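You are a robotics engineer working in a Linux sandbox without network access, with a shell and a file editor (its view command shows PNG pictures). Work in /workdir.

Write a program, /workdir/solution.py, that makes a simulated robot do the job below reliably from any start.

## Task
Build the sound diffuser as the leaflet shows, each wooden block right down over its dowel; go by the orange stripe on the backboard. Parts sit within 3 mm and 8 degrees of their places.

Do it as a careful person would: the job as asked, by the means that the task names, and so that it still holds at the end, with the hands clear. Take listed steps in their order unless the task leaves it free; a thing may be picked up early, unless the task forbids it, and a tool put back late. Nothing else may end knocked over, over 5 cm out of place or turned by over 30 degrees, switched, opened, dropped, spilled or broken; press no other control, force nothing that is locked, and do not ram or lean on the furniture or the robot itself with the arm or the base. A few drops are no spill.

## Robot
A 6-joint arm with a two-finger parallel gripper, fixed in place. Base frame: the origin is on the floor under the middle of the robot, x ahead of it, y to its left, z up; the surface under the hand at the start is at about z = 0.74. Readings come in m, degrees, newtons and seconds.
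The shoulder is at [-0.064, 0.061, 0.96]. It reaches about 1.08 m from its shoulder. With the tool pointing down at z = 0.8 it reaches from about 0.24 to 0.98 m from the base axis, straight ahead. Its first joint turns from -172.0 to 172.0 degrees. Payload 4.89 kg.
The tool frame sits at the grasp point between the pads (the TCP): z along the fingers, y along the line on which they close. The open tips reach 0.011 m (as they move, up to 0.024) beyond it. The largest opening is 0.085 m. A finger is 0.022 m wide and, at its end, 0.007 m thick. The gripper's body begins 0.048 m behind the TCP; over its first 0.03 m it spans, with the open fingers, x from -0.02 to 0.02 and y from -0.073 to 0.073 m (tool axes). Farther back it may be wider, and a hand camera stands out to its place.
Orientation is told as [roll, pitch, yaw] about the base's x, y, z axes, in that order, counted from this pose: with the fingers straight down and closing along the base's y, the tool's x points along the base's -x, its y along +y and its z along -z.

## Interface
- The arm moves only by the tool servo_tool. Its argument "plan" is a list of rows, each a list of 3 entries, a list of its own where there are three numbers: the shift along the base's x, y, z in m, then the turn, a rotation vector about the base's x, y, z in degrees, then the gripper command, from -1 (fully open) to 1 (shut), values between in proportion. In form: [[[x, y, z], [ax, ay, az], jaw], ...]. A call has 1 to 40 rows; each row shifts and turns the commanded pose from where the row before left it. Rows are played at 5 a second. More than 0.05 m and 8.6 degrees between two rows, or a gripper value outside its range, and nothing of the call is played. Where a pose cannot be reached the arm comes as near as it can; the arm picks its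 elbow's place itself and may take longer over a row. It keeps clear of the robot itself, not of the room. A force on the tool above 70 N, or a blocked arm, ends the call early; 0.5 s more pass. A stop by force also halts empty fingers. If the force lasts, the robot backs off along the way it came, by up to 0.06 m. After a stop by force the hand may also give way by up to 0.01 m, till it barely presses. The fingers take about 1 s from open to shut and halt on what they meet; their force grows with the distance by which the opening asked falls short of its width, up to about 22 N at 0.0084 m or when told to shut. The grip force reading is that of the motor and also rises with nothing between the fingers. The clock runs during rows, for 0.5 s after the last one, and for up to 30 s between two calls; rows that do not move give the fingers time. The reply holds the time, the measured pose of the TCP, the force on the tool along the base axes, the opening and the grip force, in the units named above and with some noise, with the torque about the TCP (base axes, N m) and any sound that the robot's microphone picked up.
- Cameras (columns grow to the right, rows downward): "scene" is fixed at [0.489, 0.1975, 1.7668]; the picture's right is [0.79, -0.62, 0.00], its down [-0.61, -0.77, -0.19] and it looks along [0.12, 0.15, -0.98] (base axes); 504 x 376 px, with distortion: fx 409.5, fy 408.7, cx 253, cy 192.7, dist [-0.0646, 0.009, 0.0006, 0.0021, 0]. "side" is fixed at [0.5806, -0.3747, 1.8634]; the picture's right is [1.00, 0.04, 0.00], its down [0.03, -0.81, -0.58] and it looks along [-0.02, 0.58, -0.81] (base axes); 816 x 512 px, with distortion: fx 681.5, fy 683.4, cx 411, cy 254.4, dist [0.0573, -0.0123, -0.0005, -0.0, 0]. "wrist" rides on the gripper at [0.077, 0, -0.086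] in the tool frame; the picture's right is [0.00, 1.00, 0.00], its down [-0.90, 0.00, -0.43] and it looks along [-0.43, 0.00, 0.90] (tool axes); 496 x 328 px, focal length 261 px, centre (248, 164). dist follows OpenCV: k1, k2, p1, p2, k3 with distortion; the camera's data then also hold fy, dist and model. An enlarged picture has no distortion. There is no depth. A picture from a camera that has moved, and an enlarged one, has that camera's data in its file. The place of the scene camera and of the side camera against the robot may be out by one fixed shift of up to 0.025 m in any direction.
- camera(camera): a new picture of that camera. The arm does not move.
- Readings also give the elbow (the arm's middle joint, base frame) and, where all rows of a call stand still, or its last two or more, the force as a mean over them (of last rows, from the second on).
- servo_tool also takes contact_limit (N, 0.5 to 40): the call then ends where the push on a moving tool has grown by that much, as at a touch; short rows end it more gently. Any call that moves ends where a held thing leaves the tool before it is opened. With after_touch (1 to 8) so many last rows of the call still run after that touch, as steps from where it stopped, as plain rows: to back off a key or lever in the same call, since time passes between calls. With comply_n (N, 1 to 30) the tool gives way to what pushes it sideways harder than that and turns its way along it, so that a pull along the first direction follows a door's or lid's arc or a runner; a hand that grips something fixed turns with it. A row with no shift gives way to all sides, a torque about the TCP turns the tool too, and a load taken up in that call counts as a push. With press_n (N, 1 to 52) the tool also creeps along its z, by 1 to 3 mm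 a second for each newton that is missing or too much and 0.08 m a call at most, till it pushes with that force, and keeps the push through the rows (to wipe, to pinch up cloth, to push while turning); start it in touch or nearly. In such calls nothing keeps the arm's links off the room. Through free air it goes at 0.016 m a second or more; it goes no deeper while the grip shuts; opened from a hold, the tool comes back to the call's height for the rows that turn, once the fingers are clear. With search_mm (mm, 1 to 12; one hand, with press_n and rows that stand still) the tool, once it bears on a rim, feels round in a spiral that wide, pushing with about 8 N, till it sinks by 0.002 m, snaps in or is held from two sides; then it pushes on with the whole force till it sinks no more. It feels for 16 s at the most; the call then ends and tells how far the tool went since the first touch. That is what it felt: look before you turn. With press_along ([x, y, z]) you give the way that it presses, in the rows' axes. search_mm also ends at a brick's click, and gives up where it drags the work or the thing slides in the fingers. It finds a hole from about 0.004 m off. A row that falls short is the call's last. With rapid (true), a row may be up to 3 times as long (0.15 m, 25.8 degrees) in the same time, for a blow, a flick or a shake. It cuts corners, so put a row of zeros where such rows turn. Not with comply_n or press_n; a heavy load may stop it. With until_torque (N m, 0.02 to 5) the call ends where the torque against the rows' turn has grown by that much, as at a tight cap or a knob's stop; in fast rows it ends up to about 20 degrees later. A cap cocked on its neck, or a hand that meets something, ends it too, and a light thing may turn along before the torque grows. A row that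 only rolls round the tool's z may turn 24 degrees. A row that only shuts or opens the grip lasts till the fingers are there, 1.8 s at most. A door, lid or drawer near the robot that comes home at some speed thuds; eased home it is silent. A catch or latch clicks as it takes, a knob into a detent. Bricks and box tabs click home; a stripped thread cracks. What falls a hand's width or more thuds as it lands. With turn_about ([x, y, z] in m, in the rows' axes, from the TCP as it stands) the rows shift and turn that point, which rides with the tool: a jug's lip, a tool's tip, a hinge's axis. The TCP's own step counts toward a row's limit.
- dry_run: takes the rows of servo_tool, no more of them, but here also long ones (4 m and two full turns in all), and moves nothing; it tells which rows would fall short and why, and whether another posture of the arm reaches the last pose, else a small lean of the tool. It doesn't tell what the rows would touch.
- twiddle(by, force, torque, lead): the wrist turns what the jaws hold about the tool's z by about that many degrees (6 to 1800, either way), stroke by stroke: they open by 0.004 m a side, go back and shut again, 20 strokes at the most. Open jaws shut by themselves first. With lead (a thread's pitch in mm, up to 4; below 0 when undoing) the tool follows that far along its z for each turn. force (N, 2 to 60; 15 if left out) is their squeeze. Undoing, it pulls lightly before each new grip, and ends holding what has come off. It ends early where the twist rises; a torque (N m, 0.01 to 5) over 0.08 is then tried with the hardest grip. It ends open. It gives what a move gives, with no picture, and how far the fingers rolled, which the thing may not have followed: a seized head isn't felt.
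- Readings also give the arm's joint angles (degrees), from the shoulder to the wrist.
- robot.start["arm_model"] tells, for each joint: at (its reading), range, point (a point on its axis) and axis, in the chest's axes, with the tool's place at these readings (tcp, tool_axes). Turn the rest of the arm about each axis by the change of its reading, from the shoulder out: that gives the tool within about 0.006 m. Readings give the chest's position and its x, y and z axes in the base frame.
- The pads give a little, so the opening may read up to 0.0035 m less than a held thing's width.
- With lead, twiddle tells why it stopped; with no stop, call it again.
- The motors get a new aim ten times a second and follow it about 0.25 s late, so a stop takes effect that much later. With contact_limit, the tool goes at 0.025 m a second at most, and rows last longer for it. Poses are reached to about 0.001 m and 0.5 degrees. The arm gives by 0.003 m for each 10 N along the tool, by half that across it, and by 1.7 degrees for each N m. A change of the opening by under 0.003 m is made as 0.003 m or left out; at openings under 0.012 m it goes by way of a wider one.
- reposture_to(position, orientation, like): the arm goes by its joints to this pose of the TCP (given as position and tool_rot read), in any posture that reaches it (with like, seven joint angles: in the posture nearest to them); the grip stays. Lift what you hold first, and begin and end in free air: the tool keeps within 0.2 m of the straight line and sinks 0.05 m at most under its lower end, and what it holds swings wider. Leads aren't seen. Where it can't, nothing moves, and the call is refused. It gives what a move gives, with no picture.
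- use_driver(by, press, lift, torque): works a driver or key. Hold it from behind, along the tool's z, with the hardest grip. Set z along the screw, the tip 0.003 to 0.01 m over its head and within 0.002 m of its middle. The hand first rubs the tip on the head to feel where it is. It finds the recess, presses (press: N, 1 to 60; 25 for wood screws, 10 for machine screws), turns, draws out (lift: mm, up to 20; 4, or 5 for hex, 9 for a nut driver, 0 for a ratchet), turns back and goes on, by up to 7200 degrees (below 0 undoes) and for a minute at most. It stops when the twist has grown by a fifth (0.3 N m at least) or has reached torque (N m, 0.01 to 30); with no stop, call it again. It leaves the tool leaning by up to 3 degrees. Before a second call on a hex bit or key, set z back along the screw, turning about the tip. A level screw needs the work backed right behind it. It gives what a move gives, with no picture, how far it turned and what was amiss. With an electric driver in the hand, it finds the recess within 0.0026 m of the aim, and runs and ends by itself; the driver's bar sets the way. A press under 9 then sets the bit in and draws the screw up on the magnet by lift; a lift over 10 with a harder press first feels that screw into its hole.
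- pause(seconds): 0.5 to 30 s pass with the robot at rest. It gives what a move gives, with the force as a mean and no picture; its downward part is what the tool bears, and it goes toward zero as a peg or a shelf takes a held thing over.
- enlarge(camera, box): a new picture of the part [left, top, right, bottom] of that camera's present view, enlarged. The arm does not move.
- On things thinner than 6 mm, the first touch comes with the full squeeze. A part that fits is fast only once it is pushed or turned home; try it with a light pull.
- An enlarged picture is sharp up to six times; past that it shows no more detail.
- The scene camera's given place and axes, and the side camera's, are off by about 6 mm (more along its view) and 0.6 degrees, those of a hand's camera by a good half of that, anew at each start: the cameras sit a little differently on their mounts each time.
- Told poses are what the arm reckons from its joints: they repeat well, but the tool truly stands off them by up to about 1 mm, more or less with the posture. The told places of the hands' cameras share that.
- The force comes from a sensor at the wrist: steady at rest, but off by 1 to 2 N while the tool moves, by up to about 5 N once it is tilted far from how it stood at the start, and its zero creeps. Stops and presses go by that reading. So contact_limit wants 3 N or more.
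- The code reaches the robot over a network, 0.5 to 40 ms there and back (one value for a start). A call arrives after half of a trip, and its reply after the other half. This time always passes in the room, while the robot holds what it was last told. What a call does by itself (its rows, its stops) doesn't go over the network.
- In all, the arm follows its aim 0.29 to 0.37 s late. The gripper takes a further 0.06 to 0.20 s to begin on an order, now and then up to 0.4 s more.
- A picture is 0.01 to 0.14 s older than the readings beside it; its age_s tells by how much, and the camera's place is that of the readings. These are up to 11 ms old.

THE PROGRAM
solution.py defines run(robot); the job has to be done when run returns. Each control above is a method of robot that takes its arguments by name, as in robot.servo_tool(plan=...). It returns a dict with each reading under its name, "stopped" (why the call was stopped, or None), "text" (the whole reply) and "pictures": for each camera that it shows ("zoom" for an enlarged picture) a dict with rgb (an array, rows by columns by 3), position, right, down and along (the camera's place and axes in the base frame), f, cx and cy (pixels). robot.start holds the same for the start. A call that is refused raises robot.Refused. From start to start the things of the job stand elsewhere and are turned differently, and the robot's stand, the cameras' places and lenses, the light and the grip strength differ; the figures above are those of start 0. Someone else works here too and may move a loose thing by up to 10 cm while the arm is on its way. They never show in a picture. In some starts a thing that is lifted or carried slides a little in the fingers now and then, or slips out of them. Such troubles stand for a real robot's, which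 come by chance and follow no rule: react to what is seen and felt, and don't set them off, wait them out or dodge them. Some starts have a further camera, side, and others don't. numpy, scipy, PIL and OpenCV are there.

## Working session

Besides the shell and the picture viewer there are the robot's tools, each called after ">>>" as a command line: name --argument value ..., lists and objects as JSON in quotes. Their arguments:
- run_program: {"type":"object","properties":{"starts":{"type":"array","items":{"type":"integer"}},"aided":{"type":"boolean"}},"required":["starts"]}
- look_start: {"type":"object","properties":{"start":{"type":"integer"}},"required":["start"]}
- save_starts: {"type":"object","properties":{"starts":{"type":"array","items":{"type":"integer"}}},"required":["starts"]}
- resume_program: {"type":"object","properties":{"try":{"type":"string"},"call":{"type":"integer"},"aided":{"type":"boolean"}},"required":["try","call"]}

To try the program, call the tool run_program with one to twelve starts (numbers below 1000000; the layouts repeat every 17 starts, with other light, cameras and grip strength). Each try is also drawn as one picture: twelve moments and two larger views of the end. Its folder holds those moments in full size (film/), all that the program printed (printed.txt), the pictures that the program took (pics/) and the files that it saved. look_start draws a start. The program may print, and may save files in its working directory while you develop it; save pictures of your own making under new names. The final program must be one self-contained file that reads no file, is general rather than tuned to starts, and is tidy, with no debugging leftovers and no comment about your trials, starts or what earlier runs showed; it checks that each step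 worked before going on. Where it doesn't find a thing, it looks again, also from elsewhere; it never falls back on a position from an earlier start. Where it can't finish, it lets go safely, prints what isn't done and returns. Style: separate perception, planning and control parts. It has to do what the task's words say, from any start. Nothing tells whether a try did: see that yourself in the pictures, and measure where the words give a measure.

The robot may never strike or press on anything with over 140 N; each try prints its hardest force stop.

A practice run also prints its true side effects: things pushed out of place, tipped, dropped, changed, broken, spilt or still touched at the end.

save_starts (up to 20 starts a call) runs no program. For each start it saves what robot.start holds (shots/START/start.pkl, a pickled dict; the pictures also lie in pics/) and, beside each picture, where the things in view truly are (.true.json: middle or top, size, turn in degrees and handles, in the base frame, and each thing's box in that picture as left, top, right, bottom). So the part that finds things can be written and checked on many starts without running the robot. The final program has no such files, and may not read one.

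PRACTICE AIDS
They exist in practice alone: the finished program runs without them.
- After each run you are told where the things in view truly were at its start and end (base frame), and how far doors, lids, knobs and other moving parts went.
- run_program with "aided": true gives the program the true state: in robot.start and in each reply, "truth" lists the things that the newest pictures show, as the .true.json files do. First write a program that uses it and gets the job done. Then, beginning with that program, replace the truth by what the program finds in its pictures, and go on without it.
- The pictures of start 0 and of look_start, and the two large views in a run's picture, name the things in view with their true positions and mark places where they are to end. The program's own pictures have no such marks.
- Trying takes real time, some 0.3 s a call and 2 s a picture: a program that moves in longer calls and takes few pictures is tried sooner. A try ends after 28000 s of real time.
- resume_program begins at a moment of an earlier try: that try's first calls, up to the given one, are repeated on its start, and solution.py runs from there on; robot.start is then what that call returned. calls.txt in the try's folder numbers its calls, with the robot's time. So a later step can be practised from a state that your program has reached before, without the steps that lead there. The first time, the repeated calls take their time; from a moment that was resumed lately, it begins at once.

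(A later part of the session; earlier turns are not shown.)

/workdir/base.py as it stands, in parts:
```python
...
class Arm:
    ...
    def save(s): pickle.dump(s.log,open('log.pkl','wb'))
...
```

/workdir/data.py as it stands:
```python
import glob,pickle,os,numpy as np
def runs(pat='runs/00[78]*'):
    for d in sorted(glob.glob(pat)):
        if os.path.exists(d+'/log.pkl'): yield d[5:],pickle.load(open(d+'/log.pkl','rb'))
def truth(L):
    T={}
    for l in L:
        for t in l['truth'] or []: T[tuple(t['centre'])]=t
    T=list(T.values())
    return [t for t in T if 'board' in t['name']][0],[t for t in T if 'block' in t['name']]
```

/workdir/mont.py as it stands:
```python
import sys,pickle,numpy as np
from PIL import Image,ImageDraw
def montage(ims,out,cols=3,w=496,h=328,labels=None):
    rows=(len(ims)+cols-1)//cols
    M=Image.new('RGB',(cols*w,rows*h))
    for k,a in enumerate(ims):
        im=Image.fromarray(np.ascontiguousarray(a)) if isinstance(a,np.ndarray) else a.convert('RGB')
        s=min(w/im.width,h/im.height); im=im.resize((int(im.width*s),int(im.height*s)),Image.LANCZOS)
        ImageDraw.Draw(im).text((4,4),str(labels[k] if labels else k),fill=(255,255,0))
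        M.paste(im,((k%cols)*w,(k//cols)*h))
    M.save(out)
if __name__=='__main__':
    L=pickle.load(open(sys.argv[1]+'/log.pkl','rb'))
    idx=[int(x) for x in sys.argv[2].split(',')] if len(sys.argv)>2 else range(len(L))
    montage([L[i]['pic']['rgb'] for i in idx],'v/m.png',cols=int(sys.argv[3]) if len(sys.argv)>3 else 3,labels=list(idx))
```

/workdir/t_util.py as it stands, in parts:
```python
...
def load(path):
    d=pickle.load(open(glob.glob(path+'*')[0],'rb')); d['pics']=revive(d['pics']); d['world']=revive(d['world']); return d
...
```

```bash
cd /workdir; cat src/a_geometry.py src/e_blocks.py
```

```text
"""Builds the sound diffuser: reads the leaflet's plan and sets each block over its dowel.

Parts: known sizes, geometry, perception, planning, control and the job itself.
Lengths are in metres, angles in degrees, poses are 4 x 4 matrices in the base frame.
"""
import contextlib
import copy
import functools
import itertools
from dataclasses import dataclass, field

import cv2
import numpy as np
from scipy.optimize import least_squares
from scipy.spatial.transform import Rotation

# ======================================================================================
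# Known sizes
# ======================================================================================

KINDS = ("cream", "orange", "teal", "brown")  # in the order of the leaflet's steps
HEIGHT = {"cream": 0.025, "orange": 0.050, "teal": 0.075, "brown": 0.100}
SIDE = 0.038
HOLE_RADIUS = 0.0045

# The backboard's frame lies in its top face, amid the dowels, with the stripe toward -y.
PITCH = 0.040
DOWEL_RADIUS, DOWEL_HEIGHT, DOWEL_CHAMFER = 0.004, 0.012, 0.001
SLAB_LOW, SLAB_HIGH = (-0.092, -0.100, -0.018), (0.092, 0.092, 0.0)
STRIPE_LOW, STRIPE_HIGH = (-0.0859, -0.0967, 0.0), (0.0859, -0.087, 0.0004)
CELLS = tuple(itertools.product(range(4), range(4)))  # (column, row from the stripe)
MAT_THICKNESS = 0.011
MAT_RIM = 0.009
PLAN_SCALE = 0.533  # of the leaflet's view from above
SHEET_LOW, SHEET_HIGH = (-0.344, -0.074, -0.030), (0.092, 0.240, 0.003)  # round that view
TABLE_Z = 0.74

CAMERA_PLACE = np.array([0.077, 0.0, -0.086])  # the wrist camera in the tool frame
CAMERA_SIGHT = np.array([-0.26, 0.0, 0.966])  # amid the part of its view that the fingers leave free
FULL_OPENING = 0.085


# ======================================================================================
# Geometry
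# ======================================================================================

UP = np.array([0.0, 0.0, 1.0])
FINGERS_DOWN = np.diag([-1.0, 1.0, -1.0])
CORNERS = np.array(list(itertools.product((-1.0, 1.0), repeat=3)))


def unit(vectors):
    return vectors / (np.linalg.norm(vectors, axis=-1, keepdims=True) + 1e-12)


def turn(vector):
    """Rotation matrices of rotation vectors."""
    return Rotation.from_rotvec(vector, degrees=True).as_matrix()


def turn_vector(matrix):
    return Rotation.from_matrix(matrix).as_rotvec(degrees=True)


def angle_between(a, b):
    return float(np.degrees(np.arccos(np.clip(unit(a) @ unit(b), -1, 1))))


def heading(vector):
    return float(np.degrees(np.arctan2(vector[1], vector[0])))


def level_direction(angle):
    return np.array([np.cos(np.radians(angle)), np.sin(np.radians(angle)), 0.0])


def wrap(angle, period=360.0):
    return (angle + period / 2) % period - period / 2


def make_pose(position=(0, 0, 0), axes=np.eye(3)):
    pose = np.eye(4)
    pose[:3, :3], pose[:3, 3] = axes, position
    return pose


def inverse(pose):
    return make_pose(-pose[:3, :3].T @ pose[:3, 3], pose[:3, :3].T)


def carry(pose, points):
    """Points of the pose's own frame, told in the outer frame."""
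    return np.asarray(points) @ pose[:3, :3].T + pose[:3, 3]


def shifted(pose, shift):
    return make_pose(pose[:3, 3] + shift, pose[:3, :3])


def nudged(pose, shift, rotation):
    """The pose shifted, and turned about its own origin, both in the outer axes."""
    return make_pose(pose[:3, 3] + shift, turn(rotation) @ pose[:3, :3])


def distance(a, b):
    return float(np.linalg.norm(a[:3, 3] - b[:3, 3]))


def is_near(a, b, shift, angle):
    return distance(a, b) < shift and np.linalg.norm(turn_vector(a[:3, :3] @ b[:3, :3].T)) < angle


def tool_axes(yaw, pitch=0.0, roll=0.0):
    return Rotation.from_euler("ZYX", [yaw, pitch, roll], degrees=True).as_matrix() @ FINGERS_DOWN


@dataclass
class Box:
    pose: np.ndarray
    half: np.ndarray

    @staticmethod
    def between(low, high):
        low, high = np.array(low, float), np.array(high, float)
        return Box(make_pose((low + high) / 2), np.abs(high - low) / 2)

    def moved(self, pose):
        return Box(pose @ self.pose, self.half)

    def grown(self, margin):
        return Box(self.pose, self.half + margin)

    def corners(self):
        return carry(self.pose, CORNERS * self.half)

    def entry(self, origin, rays):
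        """For rays from one origin: the multiple of each at which it enters the box."""
        start = carry(inverse(self.pose), origin)
        local = rays @ self.pose[:3, :3]
        local[np.abs(local) < 1e-9] = 1e-9
        middle, spread = -start / local, self.half / np.abs(local)
        enter, leave = (middle - spread).max(-1), (middle + spread).min(-1)
        return np.where((enter < leave) & (leave > 0), enter, np.inf)


def gaps(poses, halves, obstacles):
    """Least gap between the boxes (poses, halves) and each obstacle, by separating axes."""
    other_poses = np.array([box.pose for box in obstacles])
    other_halves = np.array([box.half for box in obstacles])
    offsets = poses[:, None, :3, 3] - other_poses[None, :, :3, 3]
    outside = np.abs(np.einsum("nmi,mij->nmj", offsets, other_poses[:, :3, :3])) - other_halves
    gap = np.linalg.norm(np.maximum(outside, 0), axis=2) - np.linalg.norm(halves, axis=1)[:, None]
    n, m = np.nonzero(gap < 0.03)
    mine, theirs = poses[n, :3, :3], other_poses[m, :3, :3]
    a, b = mine.transpose(0, 2, 1), theirs.transpose(0, 2, 1)
    crossed = np.cross(a[:, :, None], b[:, None]).reshape(-1, 9, 3)
    axes = np.concatenate([a, b, crossed], axis=1)
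    sound = np.linalg.norm(axes, axis=2) > 1e-3
    axes = unit(axes)
    apart = (np.abs(axes @ offsets[n, m][:, :, None]) - np.abs(axes @ mine) @ halves[n][:, :, None]
             - np.abs(axes @ theirs) @ other_halves[m][:, :, None])[..., 0]
    gap[n, m] = np.maximum(gap[n, m], np.where(sound, apart, -np.inf).max(1, initial=-np.inf))
    return gap.min(0)


def tip_reach(opening):
    """How far the finger tips stand beyond the TCP."""
    return float(np.interp(opening, [0.0, 0.038, 0.056, 0.085], [0.024, 0.0225, 0.0195, 0.011]))


@functools.lru_cache(maxsize=None)
def finger_boxes(opening):
    """Pads first, then the links behind them, in the tool frame."""
    tip, inner = tip_reach(opening), opening / 2
    parts = [(0.011, inner, inner + 0.0075, 0.0, 0.038),
             (0.008, inner + 0.007, inner + 0.0145, 0.006, 0.040),
             (0.014, inner, inner + 0.035, 0.038, 0.058),
             (0.019, inner, max(0.066, inner + 0.035), 0.054, 0.082),
             (0.020, inner - 0.010, 0.076, 0.080, 0.112)]
    return [Box.between((-x, side * y0, tip - back), (x, side * y1, tip - front))
            for x, y0, y1, front, back in parts for side in (-1, 1)]


@functools.lru_cache(maxsize=None)
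def hand_boxes(opening):
    """Fingers, palm, body, plug and camera, in the tool frame."""
    return finger_boxes(opening) + [
        Box.between((-0.019, -0.030, -0.090), (0.019, 0.030, tip_reach(opening) - 0.046)),
        Box.between((-0.039, -0.039, -0.200), (0.039, 0.039, -0.088)),
        Box.between((-0.058, -0.016, -0.130), (-0.033, 0.016, -0.086)),
        Box.between((0.039, -0.015, -0.125), (0.101, 0.015, -0.084))]


def block_half(kind):
    return np.array([SIDE, SIDE, HEIGHT[kind]]) / 2


def cell_place(cell):
    return np.array([(cell[0] - 1.5) * PITCH, (cell[1] - 1.5) * PITCH, 0.0])


def seat_pose(cell, kind):
    """A block right down over its dowel, in the backboard's frame."""
    return make_pose(cell_place(cell) + UP * HEIGHT[kind] / 2)


@dataclass(eq=False)
class Block:
    """The frame lies in the block's middle; the hole is in the face toward -z."""
    kind: str
    pose: np.ndarray
    hole_known: bool = False

    def moved(self, pose):
        return Block(self.kind, pose @ self.pose, self.hole_known)

    @property
    def box(self):
        return Box(self.pose, block_half(self.kind))

    @property
    def centre(self):
        return self.pose[:3, 3]

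    @property
    def foot(self):
        return carry(self.pose, -UP * HEIGHT[self.kind] / 2)

    @property
    def tilt(self):
        return angle_between(self.pose[:3, 2], UP)


@dataclass
class World:
    """What the robot believes about the things on the table."""
    board: np.ndarray = None
    plan: dict = field(default_factory=dict)  # the kind that belongs in each cell
    seated: dict = field(default_factory=dict)  # the kind that is in each filled cell
    loose: list = field(default_factory=list)
    vacated: list = field(default_factory=list)  # poses at which a close look showed no block
    suspects: list = field(default_factory=list)  # fits that were too poor, each behind its merit
    held: Block = None  # in the tool frame
    leaflet: Box = None
    mat: Box = None

    @property
    def mat_z(self):
        return self.board[2, 3] + SLAB_LOW[2]

    @property
    def table_z(self):
        return self.mat_z - MAT_THICKNESS

    def open_cells(self, kind):
        return [cell for cell in CELLS if self.plan[cell] == kind and cell not in self.seated]

    def missing(self, kind):
        """How many blocks of a kind are not accounted for."""
        at_hand = self.loose + [self.held] * (self.held is not None)
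        return max(0, len(self.open_cells(kind)) - sum(block.kind == kind for block in at_hand))

    def seat(self, cell):
        return Block(self.plan[cell], self.board @ seat_pose(cell, self.plan[cell]))

    def unseat(self, cell):
        """Counts a seated block as a loose one."""
        self.loose.append(self.seat(cell))
        del self.seated[cell]
        return self.loose[-1]

    def slab(self):
        return Box.between(SLAB_LOW, SLAB_HIGH).moved(self.board)

    def block_boxes(self, but=None):
        """All loose and seated blocks, but for one block or one cell."""
        return ([block.box for block in self.loose if block is not but]
                + [self.seat(cell).box for cell in self.seated if cell != but])

    def screens(self, but=None):
        """What may hide a block."""
        return self.block_boxes(but) + [self.slab()] + [self.leaflet] * (self.leaflet is not None)

    def table(self):
        return Box.between((-2, -2, 0), (2, 2, self.table_z))

    def dowels(self, but=None):
        half = np.array([DOWEL_RADIUS, DOWEL_RADIUS, DOWEL_HEIGHT / 2])
        return [Box(self.board @ make_pose(cell_place(cell) + UP * half[2]), half)
                for cell in CELLS if cell not in self.seated and cell != but]

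    def obstacles(self, but=None):
        return self.screens(but) + self.dowels(but) + [self.table()] + [self.mat] * (self.mat is not None)

    def is_over_board(self, point):
        return bool((np.abs(carry(inverse(self.board), point)[:2]) < SLAB_HIGH[0]).all())

    def is_behind_leaflet(self, point):
        return bool(np.isfinite(self.leaflet.entry(point, UP[None])[0]))

    def floors(self, point):
        """Heights on which a block near a point may rest."""
        if not self.is_over_board(point):
            return [self.mat_z, self.table_z]
        tops = [0.0, DOWEL_HEIGHT] + sorted({HEIGHT[kind] for kind in self.seated.values()})
        return [self.mat_z] + [self.board[2, 3] + top for top in tops]


# ======================================================================================
# Perception: the blocks
# ======================================================================================

SURE, LIKELY, UNLIKELY, ABSENT = 0.60, 0.42, 0.25, 0.15  # merits of a fit
ON_ITS_SIDE = turn([90.0, 0.0, 0.0])
UPSIDE_DOWN = make_pose(axes=turn([0.0, 180.0, 0.0]))
BETWEEN_PADS = (1e-3, 2.0, 1e-3, 2.0, 1e-3, 2.0)


def showing(pictures, point):
    return [picture for picture in pictures if picture.contains(picture.project(point)[0], -10)]


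def rate_block(block, pictures, screens):
    """The merit of a block's pose, and how many full views of it the pictures add up to."""
    matcher = Matcher(block_model(block.kind, 0.006), showing(pictures, block.centre), screens)
    edges, colour, shown = (float(value[0]) for value in matcher.rate(block.pose[None], 0.0012))
    return edges * (0.15 + 0.85 * colour), shown


def track_block(block, pictures, screens, stiffness=(0.05,) * 6):
    """The block drawn onto the pictures, with its merit."""
    pose = refine(block_model(block.kind, 0.004), block.pose, showing(pictures, block.centre),
                  screens, stiffness=stiffness)
    found = Block(block.kind, pose)
    merit, shown = rate_block(found, pictures, screens)
    return found, merit * min(1.0, shown / 0.3)


def levelled(pose):
    """A block that nearly rests on a face does rest on it."""
    upright = max(np.r_[pose[:3, :3].T, -pose[:3, :3].T], key=lambda axis: axis[2])
    lean = angle_between(upright, UP)
    return nudged(pose, 0.0, unit(np.cross(upright, UP)) * lean) if lean < 3.5 else pose


def hole_side(block, pictures, screens):
    """Above 0 where the pictures have the hole at the block's foot, below 0 where at its head."""
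    ring = np.array([level_direction(angle) for angle in range(0, 360, 30)])
    spots = np.concatenate([ring * HOLE_RADIUS * 0.6, ring * HOLE_RADIUS * 2.2])
    evidence = 0.0
    for picture, end in itertools.product(pictures, (-1, 1)):
        points = carry(block.pose, spots + end * UP * HEIGHT[block.kind] / 2)
        facing = end * block.pose[:3, 2] @ unit(picture.position - points[0])
        size = 2 * HOLE_RADIUS * picture.scale_at(points[0]) * facing
        if facing > 0.3 and size > 2.5 and picture.shows(points, screens).all():
            light = lookup(picture.brightness(), picture.project(points)[0])
            darker = np.median(light[len(ring):]) - np.percentile(light[:len(ring)], 35)
            DEBUG("hole", block, end, facing, size, darker)
            evidence -= end * min(size, 12.0) * np.clip((darker - 0.22) / 0.12, -1, 3)
    return evidence


def resting_poses(kind, seed, floors, count, rng):
    """Poses round a seed in which a block stands or lies flat on one of the floors."""
    poses = np.repeat(make_pose(seed)[None], count, 0)
    lying = np.arange(count) % 2 == 1
    poses[lying, :3, :3] = ON_ITS_SIDE
    poses[:, :3, :3] = turn(rng.uniform(0, 180, (count, 1)) * UP) @ poses[:, :3, :3]
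    poses[:, :2, 3] += rng.normal(0, 0.010, (count, 2))
    poses[:, 2, 3] = rng.choice(floors, count) + np.where(lying, SIDE, HEIGHT[kind]) / 2
    return poses


def tumbled_poses(seed, count, rng):
    poses = np.repeat(make_pose(seed)[None], count, 0)
    poses[:, :3, :3] = Rotation.from_quat(rng.normal(size=(count, 4))).as_matrix()
    poses[:, :3, 3] += rng.normal(0, 0.008, (count, 3))
    return poses


def fit_block(kind, seed, pictures, screens, floors, rng):
    """The best block of a kind round a seed, with its merit: first at rest, then in any pose."""
    nearest = sorted(showing(pictures, seed), key=lambda picture: -picture.scale_at(seed))
    matcher = Matcher(block_model(kind, 0.02), nearest[:5], screens)
    resting = matcher.search(resting_poses(kind, seed, floors, 1200, rng), np.array([1, 1, 0, 0, 0, 2000]),
                             (0.005, 0.004, 0.003, 0.002, 0.0015), rng, 300, 30)
    best = track_block(Block(kind, resting[0]), pictures, screens)
    for poses in (resting, tumbled_poses(seed, 2500, rng)):
        if 0.12 < best[1] < SURE:
            pose = matcher.search(poses, np.array([1, 1, 1, 2000, 2000, 2000]),
                                  (0.005, 0.005, 0.004, 0.004, 0.003, 0.002, 0.0015), rng, 500, 40)[0]
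            pose = pose if pose[2, 2] > 0 else pose @ UPSIDE_DOWN
            best = max(best, track_block(Block(kind, pose), pictures, screens), key=lambda fit: fit[1])
    return best


def silhouettes(picture, boxes):
    mask = np.zeros(picture.rgb.shape[:2], np.float32)
    for box in boxes:
        outline, depth = picture.project(box.corners())
        if depth.min() > 0.05:
            cv2.fillConvexPoly(mask, cv2.convexHull(outline.astype(np.int32)), 1.0)
    return mask


class Votes:
    """For points of space: how far the pictures agree on a block's colour there."""

    def __init__(self, pictures, points, screens):
        self.points = points
        self.views = []
        for picture in pictures:
            pixels, depth = picture.project(points)
            seen = picture.open_to_view(picture.depth_map(screens), pixels, depth)
            if seen.any():
                self.views.append((picture, seen, pixels[seen], picture.scale_at(points[seen].mean(0))))
        self.counts = sum(seen.astype(np.float32) for _, seen, _, _ in self.views)

    def cast(self, kind, known):
        """The tally for a kind, leaving out what the known blocks explain."""
        total = np.zeros(len(self.points), np.float32)
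        for picture, seen, pixels, scale in self.views:
            likeness = picture.colour(kind)
            if kind == "cream":  # the table top is much like it, but darker and yellower
                light = picture.brightness()
                lighter = np.clip((light - box_blurred(light, 0.11 * scale)) / 0.15, 0, 1)
                likeness = picture.colour("cream top") * lighter
            for name in KINDS:
                covered = silhouettes(picture, [block.box.grown(0.002) for block in known if block.kind == name])
                likeness = likeness * (1 - covered * (1.0 if name == kind else picture.colour(name)))
            blob = box_blurred(likeness, 0.026 * scale) - 0.7 * box_blurred(likeness, 0.11 * scale)
            total[seen] += lookup(blob, pixels)
        return total / (self.counts + 1.0)


def is_credible(block, merit, world, others):
    """Whether a fit is a block: in the open, inside nothing and, unless it is sure, borne by something."""
    solid = world.block_boxes() + [world.slab(), world.table()] + others
    gap = gaps(block.pose[None], block.box.half[None], solid + world.dowels())
    if gap[:len(solid)].min() < -0.006 or world.is_behind_leaflet(block.centre):
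        return False
    borne = gap.min() < 0.004 or block.box.corners()[:, 2].min() < world.mat_z + 0.004
    vacated = any(distance(block.pose, pose) < 0.015 for pose in world.vacated)
    return merit > SURE or (merit > LIKELY and borne and not vacated)


def find_blocks(pictures, world, rng):
    """Looks round the backboard for the blocks that are not accounted for."""
    grid = level_grid(world.board[:3, 3] * [1, 1, 0], 0.6, 0.008).reshape(-1, 3)
    levels = world.mat_z + np.array([0.004, 0.018, 0.035, 0.055, 0.08, 0.11, 0.14])
    points = np.concatenate([grid + UP * level for level in levels])
    votes = Votes(pictures, points, world.screens())
    known, found = world.loose + [world.seat(cell) for cell in world.seated], []
    for kind in reversed(KINDS):
        wanted, fits, tally = world.missing(kind), [], None
        hope = np.ones(len(points))
        for _ in range(wanted + 14):
            if sum(merit > SURE for _, merit in fits) >= wanted:
                break
            new = found + [block for block, _ in fits]
            if tally is None:
                tally = votes.cast(kind, known + new)
            best = np.argmax(hope * tally)
            if hope[best] * tally[best] < 0.06:
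                break
            boxes = [block.box for block in new]
            screens = world.screens() + boxes
            block, merit = fit_block(kind, points[best], pictures, screens, world.floors(points[best]), rng)
            merit *= min(1.0, rate_block(block, pictures, screens)[1] / 1.2)
            DEBUG("seed", kind, points[best], tally[best], block, merit)
            apart = np.linalg.norm((points - points[best]) * [1, 1, 0.6], axis=1)
            hope[apart < 0.024] = 0.0
            if is_credible(block, merit, world, boxes):
                fits.append((block, merit))
                tally = None
            else:
                hope[apart < 0.09] *= 0.75
                world.suspects.append((merit, block))
        found += [block for block, _ in sorted(fits, key=lambda fit: -fit[1])[:wanted]]
    return found


def between_pads(pose):
    """A held block's pose with only the freedoms that the pads leave: x, z and the pitch."""
    pitch = np.degrees(np.arctan2(-pose[0, 2], -pose[2, 2]))
    return make_pose(pose[:3, 3] * [1, 0, 1], turn([0, pitch, 0]) @ FINGERS_DOWN)


def slid_poses(pose):
    """Where a held block may have got to by sliding and swinging between the pads."""
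    pads = UP * (tip_reach(SIDE) - 0.008)
    return np.array([make_pose(pads + swing @ (pose[:3, 3] - pads) + [x, 0.0, z], swing @ pose[:3, :3])
                     for swing in turn(np.arange(-36.0, 37.0, 4.0)[:, None] * [0, 1, 0])
                     for x in np.arange(-0.012, 0.0121, 0.002) for z in np.arange(-0.004, 0.0161, 0.002)])


def fit_held(held, picture, screens):
    """The block in the fingers and its merit; everything is told in the tool frame.

    In the hand's shade its colour counts little, and the greater a change, the better it has to fit.
    """
    model = block_model(held.kind, 0.004)
    matcher = Matcher(model, [picture], screens)

    def merits(poses, tolerance):
        edges, colour, shown = matcher.rate(poses, tolerance)
        shift = np.linalg.norm(poses[:, :3, 3] - held.centre, axis=1)
        swing = np.linalg.norm(poses[:, :3, 2] - held.pose[:3, 2], axis=1)
        return edges * np.minimum(1.0, 0.7 + colour) * np.minimum(1.0, shown / 0.3) - 4.0 * shift - 0.15 * swing

    def fitted(pose, windows):
        pose = refine(model, between_pads(pose), [picture], screens, windows, BETWEEN_PADS)
        return Block(held.kind, pose), float(merits(pose[None], 0.0008)[0])

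    fits = [fitted(held.pose, windows) for windows in (NARROW_WINDOWS, WIDE_WINDOWS)]
    if max(merit for _, merit in fits) < 0.8:
        seeds = slid_poses(between_pads(held.pose))
        fits += [fitted(pose, WIDE_WINDOWS[2:]) for pose in seeds[np.argsort(-merits(seeds, 0.0015))[:8]]]
    return max(fits, key=lambda fit: fit[1])


def misfit(block, seat):
    """How far a block is from a seat: sideways, upward, in its turn and in its tilt."""
    own = inverse(seat.pose) @ block.pose
    return (float(np.hypot(*own[:2, 3])), float(own[2, 3]),
            abs(wrap(heading(own[:3, 0]), 90.0)), angle_between(own[:3, 2], UP))


def sits_well(block, seat):
    aside, up, turned, tilted = misfit(block, seat)
    return aside < 0.0025 and abs(up) < 0.004 and turned < 3.5 and tilted < 5.0
def DEBUG(*a): pass
```

View /workdir/v/m.png

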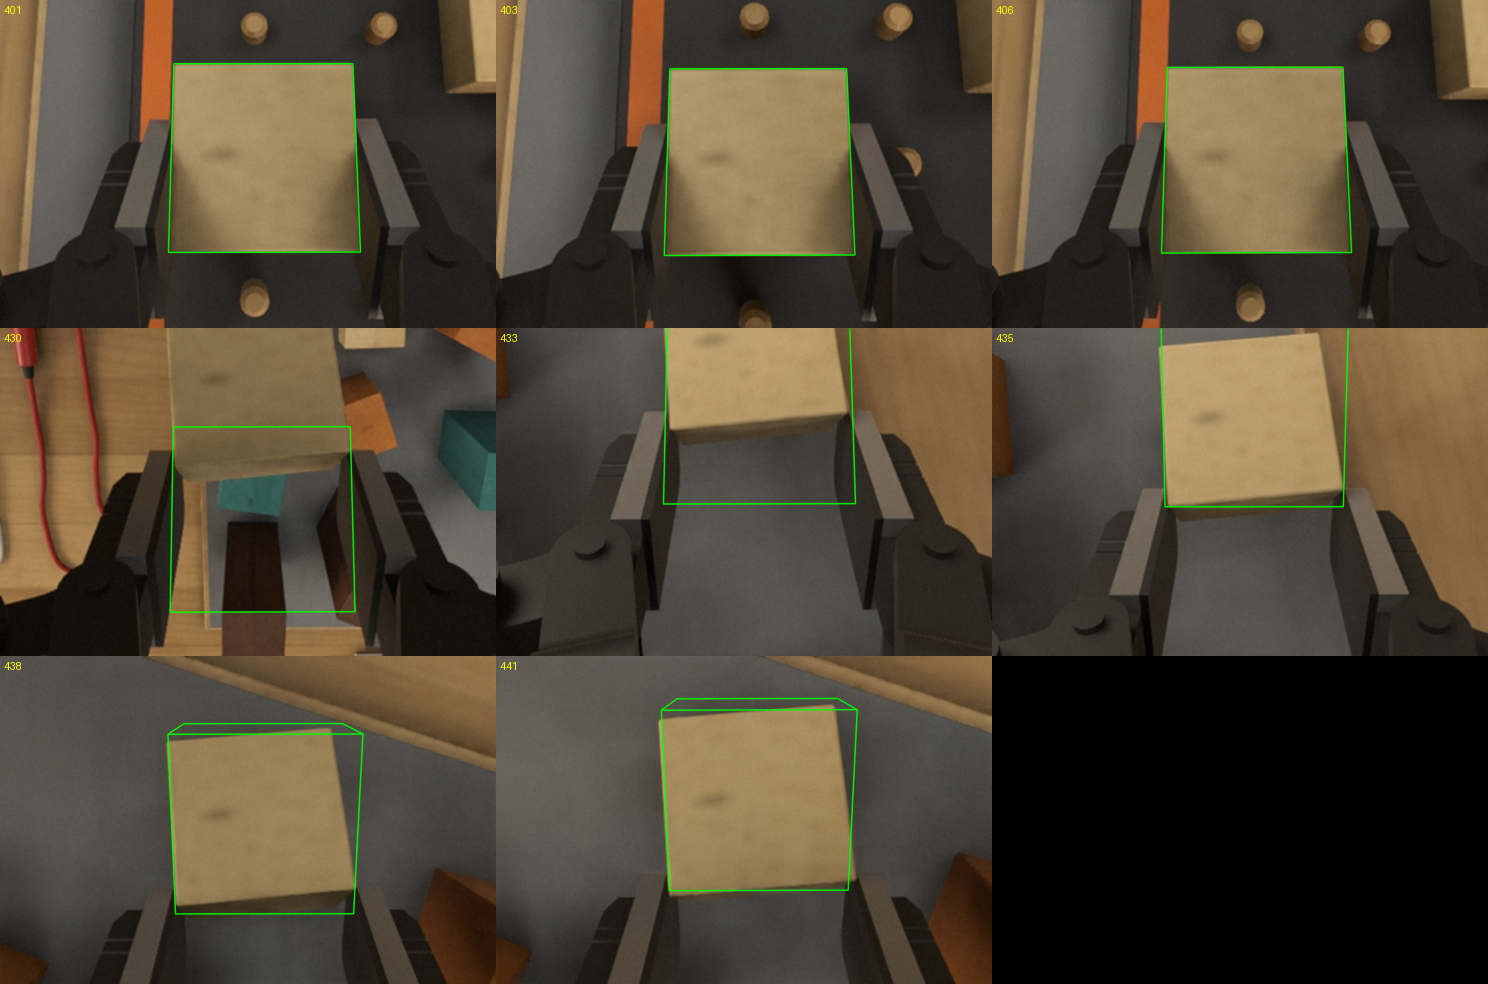

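View /workdir/runs/019_start49/film.png

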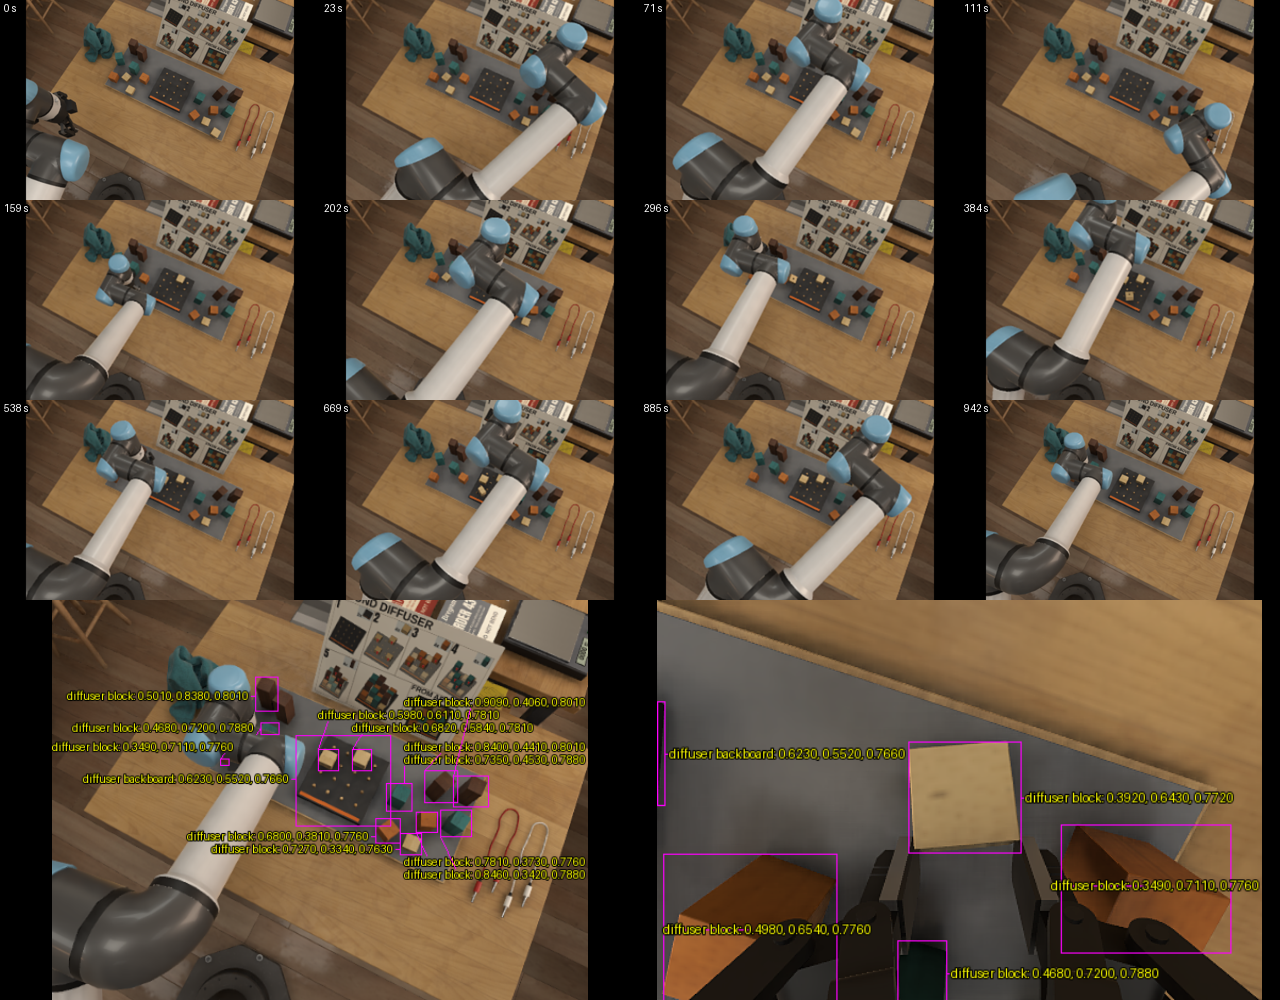

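```bash
cd /workdir; cat > /tmp/s.py <<'E'
import sys; sys.path.insert(0,'/workdir')
from t_util import *
for n in ('d13','d14','d15','d17'):
    d=load('runs/019_start49/'+n); w=d['world']; T=d['tool']
    print(n, T[:3,3]*1000, T[:3,2], T[:3,0])
    for b in w.loose: print('   ',b.kind,b.centre*1000,round(b.tilt))
E
python3 /tmp/s.py; sed -n '250,268p' runs/019_start49/dbg.txt | cut -c1-150; cat runs/019_start49/printed.txt
```

```text
d13 [ 785.9  281.6 1016.6] [-0.1  -0.11 -0.99] [-0.69 -0.7   0.15]
    brown [501.94 839.05 800.73] 0
    brown [840.84 441.82 801.28] 0
    brown [532.17 784.35 801.16] 0
    brown [910.55 406.49 800.55] 0
    teal [409.83 800.28 788.95] 0
    teal [735.96 453.01 789.13] 0
    teal [468.66 720.6  788.32] 0
    teal [846.1  342.68 788.96] 0
    orange [782.05 373.09 776.78] 0
    orange [680.26 381.6  776.52] 0
    orange [498.04 654.81 776.78] 0
    orange [349.8  712.14 776.39] 0
    cream [727.81 334.28 764.28] 0
    cream [455.09 549.31 764.08] 180
d14 [418.4 589.7 809.1] [ 0.42  0.67 -0.62] [-0.31 -0.53 -0.79]
    brown [501.94 839.05 800.73] 0
    brown [840.84 441.82 801.28] 0
    brown [532.17 784.35 801.16] 0
    brown [910.55 406.49 800.55] 0
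    teal [409.83 800.28 788.95] 0
    teal [735.96 453.01 789.13] 0
    teal [468.66 720.6  788.32] 0
    teal [846.1  342.68 788.96] 0
    orange [782.05 373.09 776.78] 0
    orange [680.26 381.6  776.52] 0
    orange [498.04 654.81 776.78] 0
    orange [349.8  712.14 776.39] 0
    cream [727.81 334.28 764.28] 0
d15 [415.9 590.9 912.8] [ 0.41  0.67 -0.63] [-0.33 -0.53 -0.78]
    brown [501.94 839.05 800.73] 0
    brown [840.84 441.82 801.28] 0
    brown [532.17 784.35 801.16] 0
    brown [910.55 406.49 800.55] 0
    teal [409.83 800.28 788.95] 0
    teal [735.96 453.01 789.13] 0
    teal [468.66 720.6  788.32] 0
    teal [846.1  342.68 788.96] 0
    orange [782.05 373.09 776.78] 0
    orange [680.26 381.6  776.52] 0
    orange [498.04 654.81 776.78] 0
    orange [349.8  712.14 776.39] 0
    cream [727.81 334.28 764.28] 0
[429] board m0.60 moved [-0.27  0.7 ] 0.00
[429] seed orange [346.43 707.83 768.43] v0.46 m0.42 tilt1 err[0.89 0.85 0.86] tilt0
[429] seed orange [1106.43  539.83  890.43] v0.38 m0.04 tilt2 err[168.27 155.57 -38.16] tilt0
[429] seed orange [1170.43  803.83  768.43] v0.38 m0.17 tilt25 err[286.01 389.76 -25.19] tilt0
[429] seed orange [1210.43  611.83  830.43] v0.38 m0.09 tilt87 err[273.95 188.45 -39.34] tilt0
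[429] seed orange [1106.43  699.83  830.43] v0.38 m0.26 tilt69 err[217.37 285.47  32.68] tilt0
[429] seed orange [1026.43  611.83  890.43] v0.37 m0.21 tilt87 err[124.03 205.93  97.59] tilt0
[429] seed orange [1218.43  723.83  785.43] v0.35 m0.19 tilt31 err[300.54 336.39 -12.07] tilt0
[429] seed orange [354.43 691.83 805.43] v0.42 m0.42 tilt2 err[0.94 0.79 1.01] tilt0
[429] seed orange [1194.43  819.83  754.43] v0.38 m0.14 tilt29 err[291.67 420.6  -40.49] tilt0
[429] seed orange [890.43 627.83 805.43] v0.27 m0.04 tilt5 err[ 59.35 191.82 -40.58] tilt0
[429] seed orange [1186.43  619.83  830.43] v0.35 m0.22 tilt71 err[273.68 193.64  45.67] tilt0
[429] seed orange [746.43 755.83 805.43] v0.26 m0.10 tilt1 err[ 77.65 170.1  -17.36] tilt0
[429] seed orange [346.43 731.83 754.43] v0.41 m0.42 tilt2 err[0.89 0.85 0.88] tilt0
[429] seed orange [1082.43  707.83  830.43] v0.30 m0.12 tilt29 err[201.02 302.24  39.35] tilt0
[429] seed orange [378.43 659.83 890.43] v0.29 m0.04 tilt3 err[-12.91 -31.33  -3.04] tilt0
[429] seated (2, 3) m0.65 shown6.38 [0.23 0.77 0.01 0.98]
[429] seated (0, 2) m0.63 shown6.29 [0.7  0.88 0.15 1.43]
[429] survey: missing [0, 1, 0, 0] mat [326. 694.  11.] 45 cpu107
Looking again, since dropped on purpose.
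Looking again, since dropped on purpose.
Looking again, since dropped on purpose.
Looking again, since dropped on purpose.
Looking again, since dropped on purpose.
Looking again, since dropped on purpose.
Looking again, since the arm didn't get where it should.
Looking again, since the arm didn't get where it should.
Stopping: PicklingError("Can't pickle <class '<run_path>.Block'>: import of module '<run_path>' failed").
Traceback (most recent call last):
  File "solution.py", line 2329, in run
    try: _run(_Spy(robot))
         ~~~~^^^^^^^^^^^^^
  File "solution.py", line 2253, in run
    job.withdraw()
    ~~~~~~~~~~~~^^
  File "solution.py", line 2223, in withdraw
    self.deliver(due=None)
    ~~~~~~~~~~~~^^^^^^^^^^
  File "solution.py", line 2079, in deliver
    self.set_down(placement)
    ~~~~~~~~~~~~~^^^^^^^^^^^
  File "solution.py", line 2094, in set_down
    raise Setback("the block met something on its way down")
          ~~~~~~~^^^^^^^^^^^^^^^^^^^^^^^^^^^^^^^^^^^^^^^^^^^
  File "solution.py", line 2325, in _s
    def _s(s, text): _sinit(s, text); _p("SETBACK", text); _dump("setback", _RECENT)
                                                           ~~~~~^^^^^^^^^^^^^^^^^^^^
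  File "solution.py", line 2274, in _dump
    pickle.dump(dict(pics=plain([_strip(p) for p in pics]), world=plain(j.world), tool=j.hand.pose, truth=_J.get("all"), start=_J["start"]), open(f"d{_N['dump']:02d}_{tag}.pkl", "wb"))
    ~~~~~~~~~~~^^^^^^^^^^^^^^^^^^^^^^^^^^^^^^^^^^^^^^^^^^^^^^^^^^^^^^^^^^^^^^^^^^^^^^^^^^^^^^^^^^^^^^^^^^^^^^^^^^^^^^^^^^^^^^^^^^^^^^^^^^^^^^^^^^^^^^^^^^^^^^^^^^^^^^^^^^^^^^^^^^^^^^^^^
_pickle.PicklingError: Can't pickle <class '<run_path>.Block'>: import of module '<run_path>' failedTraceback (most recent call last):
  File "/tmp/s.py", line 4, in <module>
    d=load('runs/019_start49/'+n); w=d['world']; T=d['tool']
  File "/workdir/t_util.py", line 35, in load
    d=pickle.load(open(glob.glob(path+'*')[0],'rb')); d['pics']=revive(d['pics']); d['world']=revive(d['world']); return d
EOFError: Ran out of input
```

```bash
cd /workdir; cat > solution.py <<'E'
from PIL import Image
def run(robot):
    print(robot.start["text"])
    r = robot.pause(seconds=2); print(r["text"])
    for cam in ("scene", "side", "wrist"):
        try:
            Image.fromarray(robot.camera(camera=cam)["pictures"][cam]["rgb"]).save(f"my_{cam}.png")
        except Exception as e: print(cam, e)
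E
```

```text
(no output)
```

>>> resume_program --try "019_start49" --call 407 --aided true

```text
start 49: the program ran to its end; ended at 873 s after 4 calls; force stops 0; side effects: df block8 is still touched; picture: runs/020_start49/film.png
truly, at the start (base frame, m): diffuser backboard middle [0.623, 0.552, 0.766], turned -45.0 degrees; diffuser block middle [0.413, 0.617, 0.763], turned 44.0 degrees; diffuser block middle [0.727, 0.334, 0.763], turned -43.0 degrees; diffuser block middle [0.752, 0.266, 0.763], turned -143.0 degrees; diffuser block middle [0.349, 0.711, 0.776], turned -42.0 degrees; diffuser block middle [0.414, 0.694, 0.763], turned 33.0 degrees; diffuser block middle [0.68, 0.381, 0.776], turned -163.0 degrees; diffuser block middle [0.502, 0.651, 0.776], turned 41.0 degrees; diffuser block middle [0.781, 0.373, 0.776], turned -114.0 degrees; diffuser block middle [0.846, 0.342, 0.788], turned -54.0 degrees; diffuser block middle [0.409, 0.8, 0.788], turned 171.0 degrees; diffuser block middle [0.468, 0.72, 0.788], turned -47.0 degrees; diffuser block middle [0.735, 0.453, 0.788], turned -47.0 degrees; diffuser block middle [0.84, 0.441, 0.801], turned 22.0 degrees; diffuser block middle [0.909, 0.406, 0.801], turned -46.0 degrees; diffuser block middle [0.501, 0.838, 0.801], turned 48.0 degrees
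truly, at the end (base frame, m): diffuser backboard middle [0.623, 0.552, 0.766], turned -45.0 degrees; diffuser block middle [0.428, 0.603, 0.773], turned 3.0 degrees; diffuser block middle [0.727, 0.334, 0.763], turned -43.0 degrees; diffuser block middle [0.682, 0.584, 0.781], turned 135.0 degrees; diffuser block middle [0.349, 0.711, 0.776], turned -42.0 degrees; diffuser block middle [0.598, 0.611, 0.781], turned 45.0 degrees; diffuser block middle [0.679, 0.381, 0.776], turned -163.0 degrees; diffuser block middle [0.498, 0.654, 0.776], turned 40.0 degrees; diffuser block middle [0.781, 0.373, 0.776], turned -114.0 degrees; diffuser block middle [0.846, 0.342, 0.788], turned -54.0 degrees; diffuser block middle [0.409, 0.8, 0.788], turned 171.0 degrees; diffuser block middle [0.468, 0.72, 0.788], turned -47.0 degrees; diffuser block middle [0.735, 0.453, 0.788], turned -47.0 degrees; diffuser block middle [0.84, 0.441, 0.801], turned 22.0 degrees; diffuser block middle [0.909, 0.406, 0.801], turned -46.0 degrees; diffuser block middle [0.501, 0.838, 0.801], turned 48.0 degrees
time: 870.0
position: [0.4187, 0.5896, 0.8091]
tool_rot: [-1.1, -51.9, 59.4]
contact_force: [9.0, -4.9, 9.6]
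mean force: [9.05, -5.05, 9.16]
torque: [0.16, -0.11, 0.31]
width: 0.0388
grasp_force: 26.0
joint angles: [43.5, 45.9, 0.0, 117.3, 214.2, 78.7, -9.9]
elbow: [0.277, 0.215, 1.2561]
joints allow a turn about the tool's z of: [180.0, -160.0]
chest position: [-0.0, -0.0003, 0.9599]
chest axes: [[1.0, 0.0, 0.0], [0.0, 1.0, 0.0003], [0.0, -0.0003, 1.0]]
time: 872.5
position: [0.4177, 0.5899, 0.8088]
tool_rot: [-0.7, -51.9, 59.1]
contact_force: [7.5, -3.6, 9.8]
mean force: [8.21, -4.23, 9.58]
torque: [0.21, 0.02, 0.32]
width: 0.0388
grasp_force: 26.1
joint angles: [43.4, 45.9, 0.0, 117.3, 214.2, 78.4, -9.8]
elbow: [0.277, 0.215, 1.2561]
chest position: [-0.0, -0.0002, 0.9599]
chest axes: [[1.0, 0.0, 0.0001], [0.0, 1.0, 0.0003], [-0.0001, -0.0003, 1.0]]
```

```bash
cd /workdir; ls runs/020_start49; python3 - <<'E'
from PIL import Image
import glob
ims=[Image.open(f) for f in sorted(glob.glob('runs/020_start49/my_*.png'))]
W=sum(i.width for i in ims); H=max(i.height for i in ims)
m=Image.new('RGB',(W,H)); x=0
for i in ims: m.paste(i,(x,0)); x+=i.width
m.save('v/m.png')
E
```

```text
calls.txt
film
film.png
my_scene.png
my_side.png
my_wrist.png
pics
printed.txt
solution.py
```

View /workdir/v/m.png

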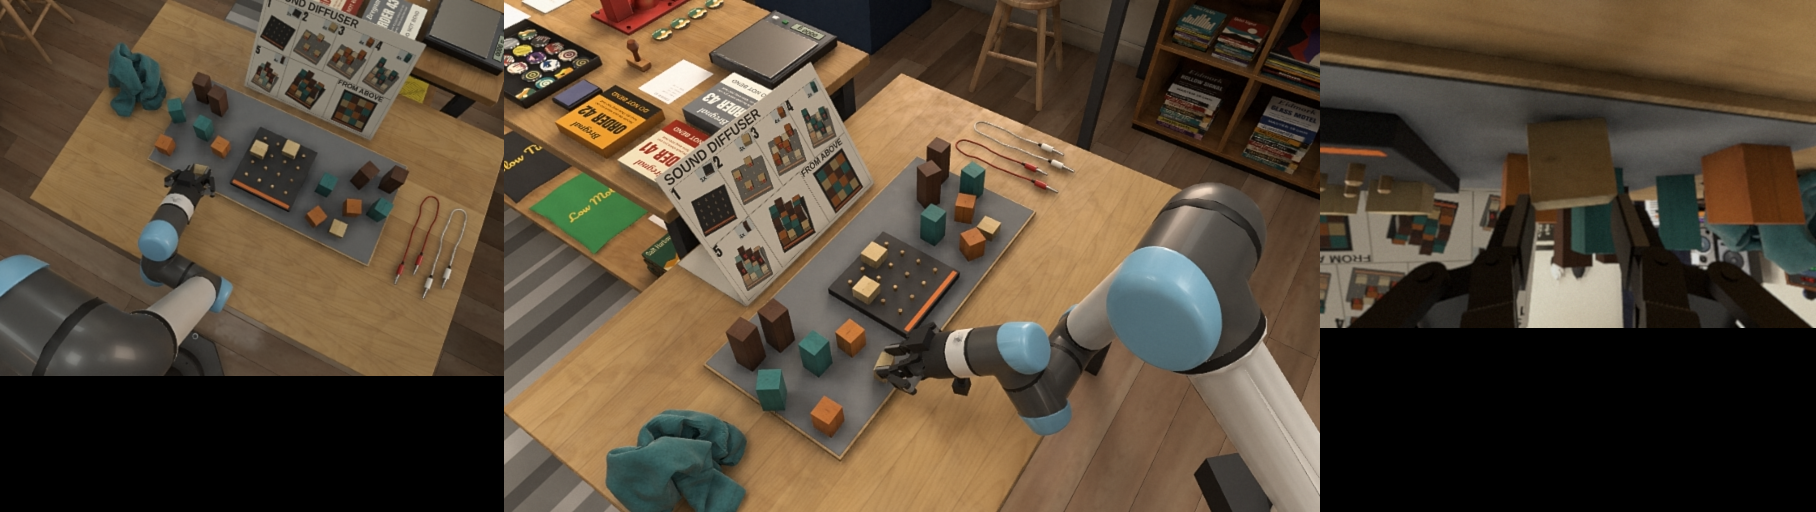

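```bash
cd /workdir
python3 - <<'E'
import glob,re,numpy as np
for d in sorted(glob.glob('runs/01[2389]*')):
    try: T=open(d+'/dbg.txt').read()
    except: continue
    H=re.findall(r'held m(\S+) \[([^\]]*)\] \[([^\]]*)\]',T)
    if not H: continue
    m=np.array([float(h[0]) for h in H]); p=np.array([float(h[2].split()[1]) for h in H])
    print(d,len(m),np.sort(m)[:6],'pitches',sorted(set((np.round(p/7.5)*7.5).tolist())))
E
rm -rf runs/019*/pics runs/020*/pics; df -h . | tail -1
```

```text
runs/013_start1 108 [0.83 0.83 0.83 0.83 0.84 0.84] pitches [-127.5, -37.5, -30.0, -15.0, -0.0, 7.5, 37.5, 67.5]
runs/013_start10 91 [0.8  0.81 0.82 0.82 0.84 0.84] pitches [-15.0, -7.5, 0.0]
runs/013_start12 93 [0.8  0.8  0.8  0.81 0.81 0.81] pitches [-22.5, -0.0, 7.5, 15.0, 45.0]
runs/013_start14 99 [0.79 0.79 0.8  0.81 0.84 0.85] pitches [-37.5, -0.0]
runs/013_start15 93 [0.8  0.81 0.83 0.83 0.84 0.85] pitches [-30.0, -15.0, -7.5, 0.0, 7.5, 22.5]
runs/013_start16 101 [0.83 0.84 0.84 0.84 0.84 0.84] pitches [-0.0]
runs/013_start18 91 [0.76 0.77 0.78 0.78 0.78 0.78] pitches [-37.5, -30.0, -15.0, 0.0, 7.5]
runs/013_start19 95 [0.81 0.82 0.83 0.84 0.84 0.85] pitches [-22.5, -15.0, 0.0, 15.0]
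runs/013_start3 96 [0.81 0.82 0.82 0.83 0.84 0.85] pitches [-22.5, -7.5, -0.0, 7.5, 22.5, 37.5]
runs/013_start6 91 [0.79 0.79 0.79 0.8  0.81 0.81] pitches [-7.5, 0.0, 15.0]
runs/018_start24 93 [0.75 0.77 0.81 0.83 0.83 0.84] pitches [-75.0, -37.5, -30.0, -22.5, -0.0, 7.5, 15.0, 37.5, 105.0, 127.5, 135.0]
runs/018_start43 89 [0.77 0.77 0.79 0.79 0.8  0.8 ] pitches [-90.0, -37.5, -15.0, -7.5, -0.0, 37.5]
runs/018_start59 90 [0.76 0.78 0.79 0.79 0.8  0.81] pitches [-22.5, -7.5, -0.0, 7.5]
runs/018_start60 96 [0.78 0.79 0.8  0.8  0.81 0.81] pitches [-135.0, -112.5, -37.5, -15.0, -7.5, 0.0, 37.5, 45.0, 52.5]
runs/018_start65 112 [0.71 0.83 0.83 0.84 0.85 0.85] pitches [-127.5, -0.0, 45.0, 52.5, 142.5, 150.0]
runs/018_start76 96 [0.79 0.81 0.83 0.84 0.85 0.85] pitches [-90.0, -37.5, -22.5, -7.5, -0.0, 52.5]
runs/019_start17 116 [0.79 0.82 0.84 0.84 0.84 0.84] pitches [-90.0, -82.5, -37.5, -30.0, -15.0, -7.5, -0.0, 37.5, 75.0, 142.5]
runs/019_start49 52 [0.42 0.46 0.56 0.63 0.65 0.86] pitches [-135.0, -127.5, -105.0, -75.0, -37.5, -30.0, -15.0, -7.5, 0.0]
runs/019_start56 93 [0.8  0.8  0.81 0.81 0.81 0.82] pitches [-142.5, -135.0, -37.5, -22.5, -0.0, 30.0, 37.5, 90.0, 180.0]
runs/019_start76 106 [0.81 0.81 0.82 0.82 0.82 0.83] pitches [-75.0, -37.5, -30.0, -22.5, -7.5, -0.0, 7.5, 45.0, 52.5, 67.5]
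/dev/vda        252G  4.7G   77G   6% /
```

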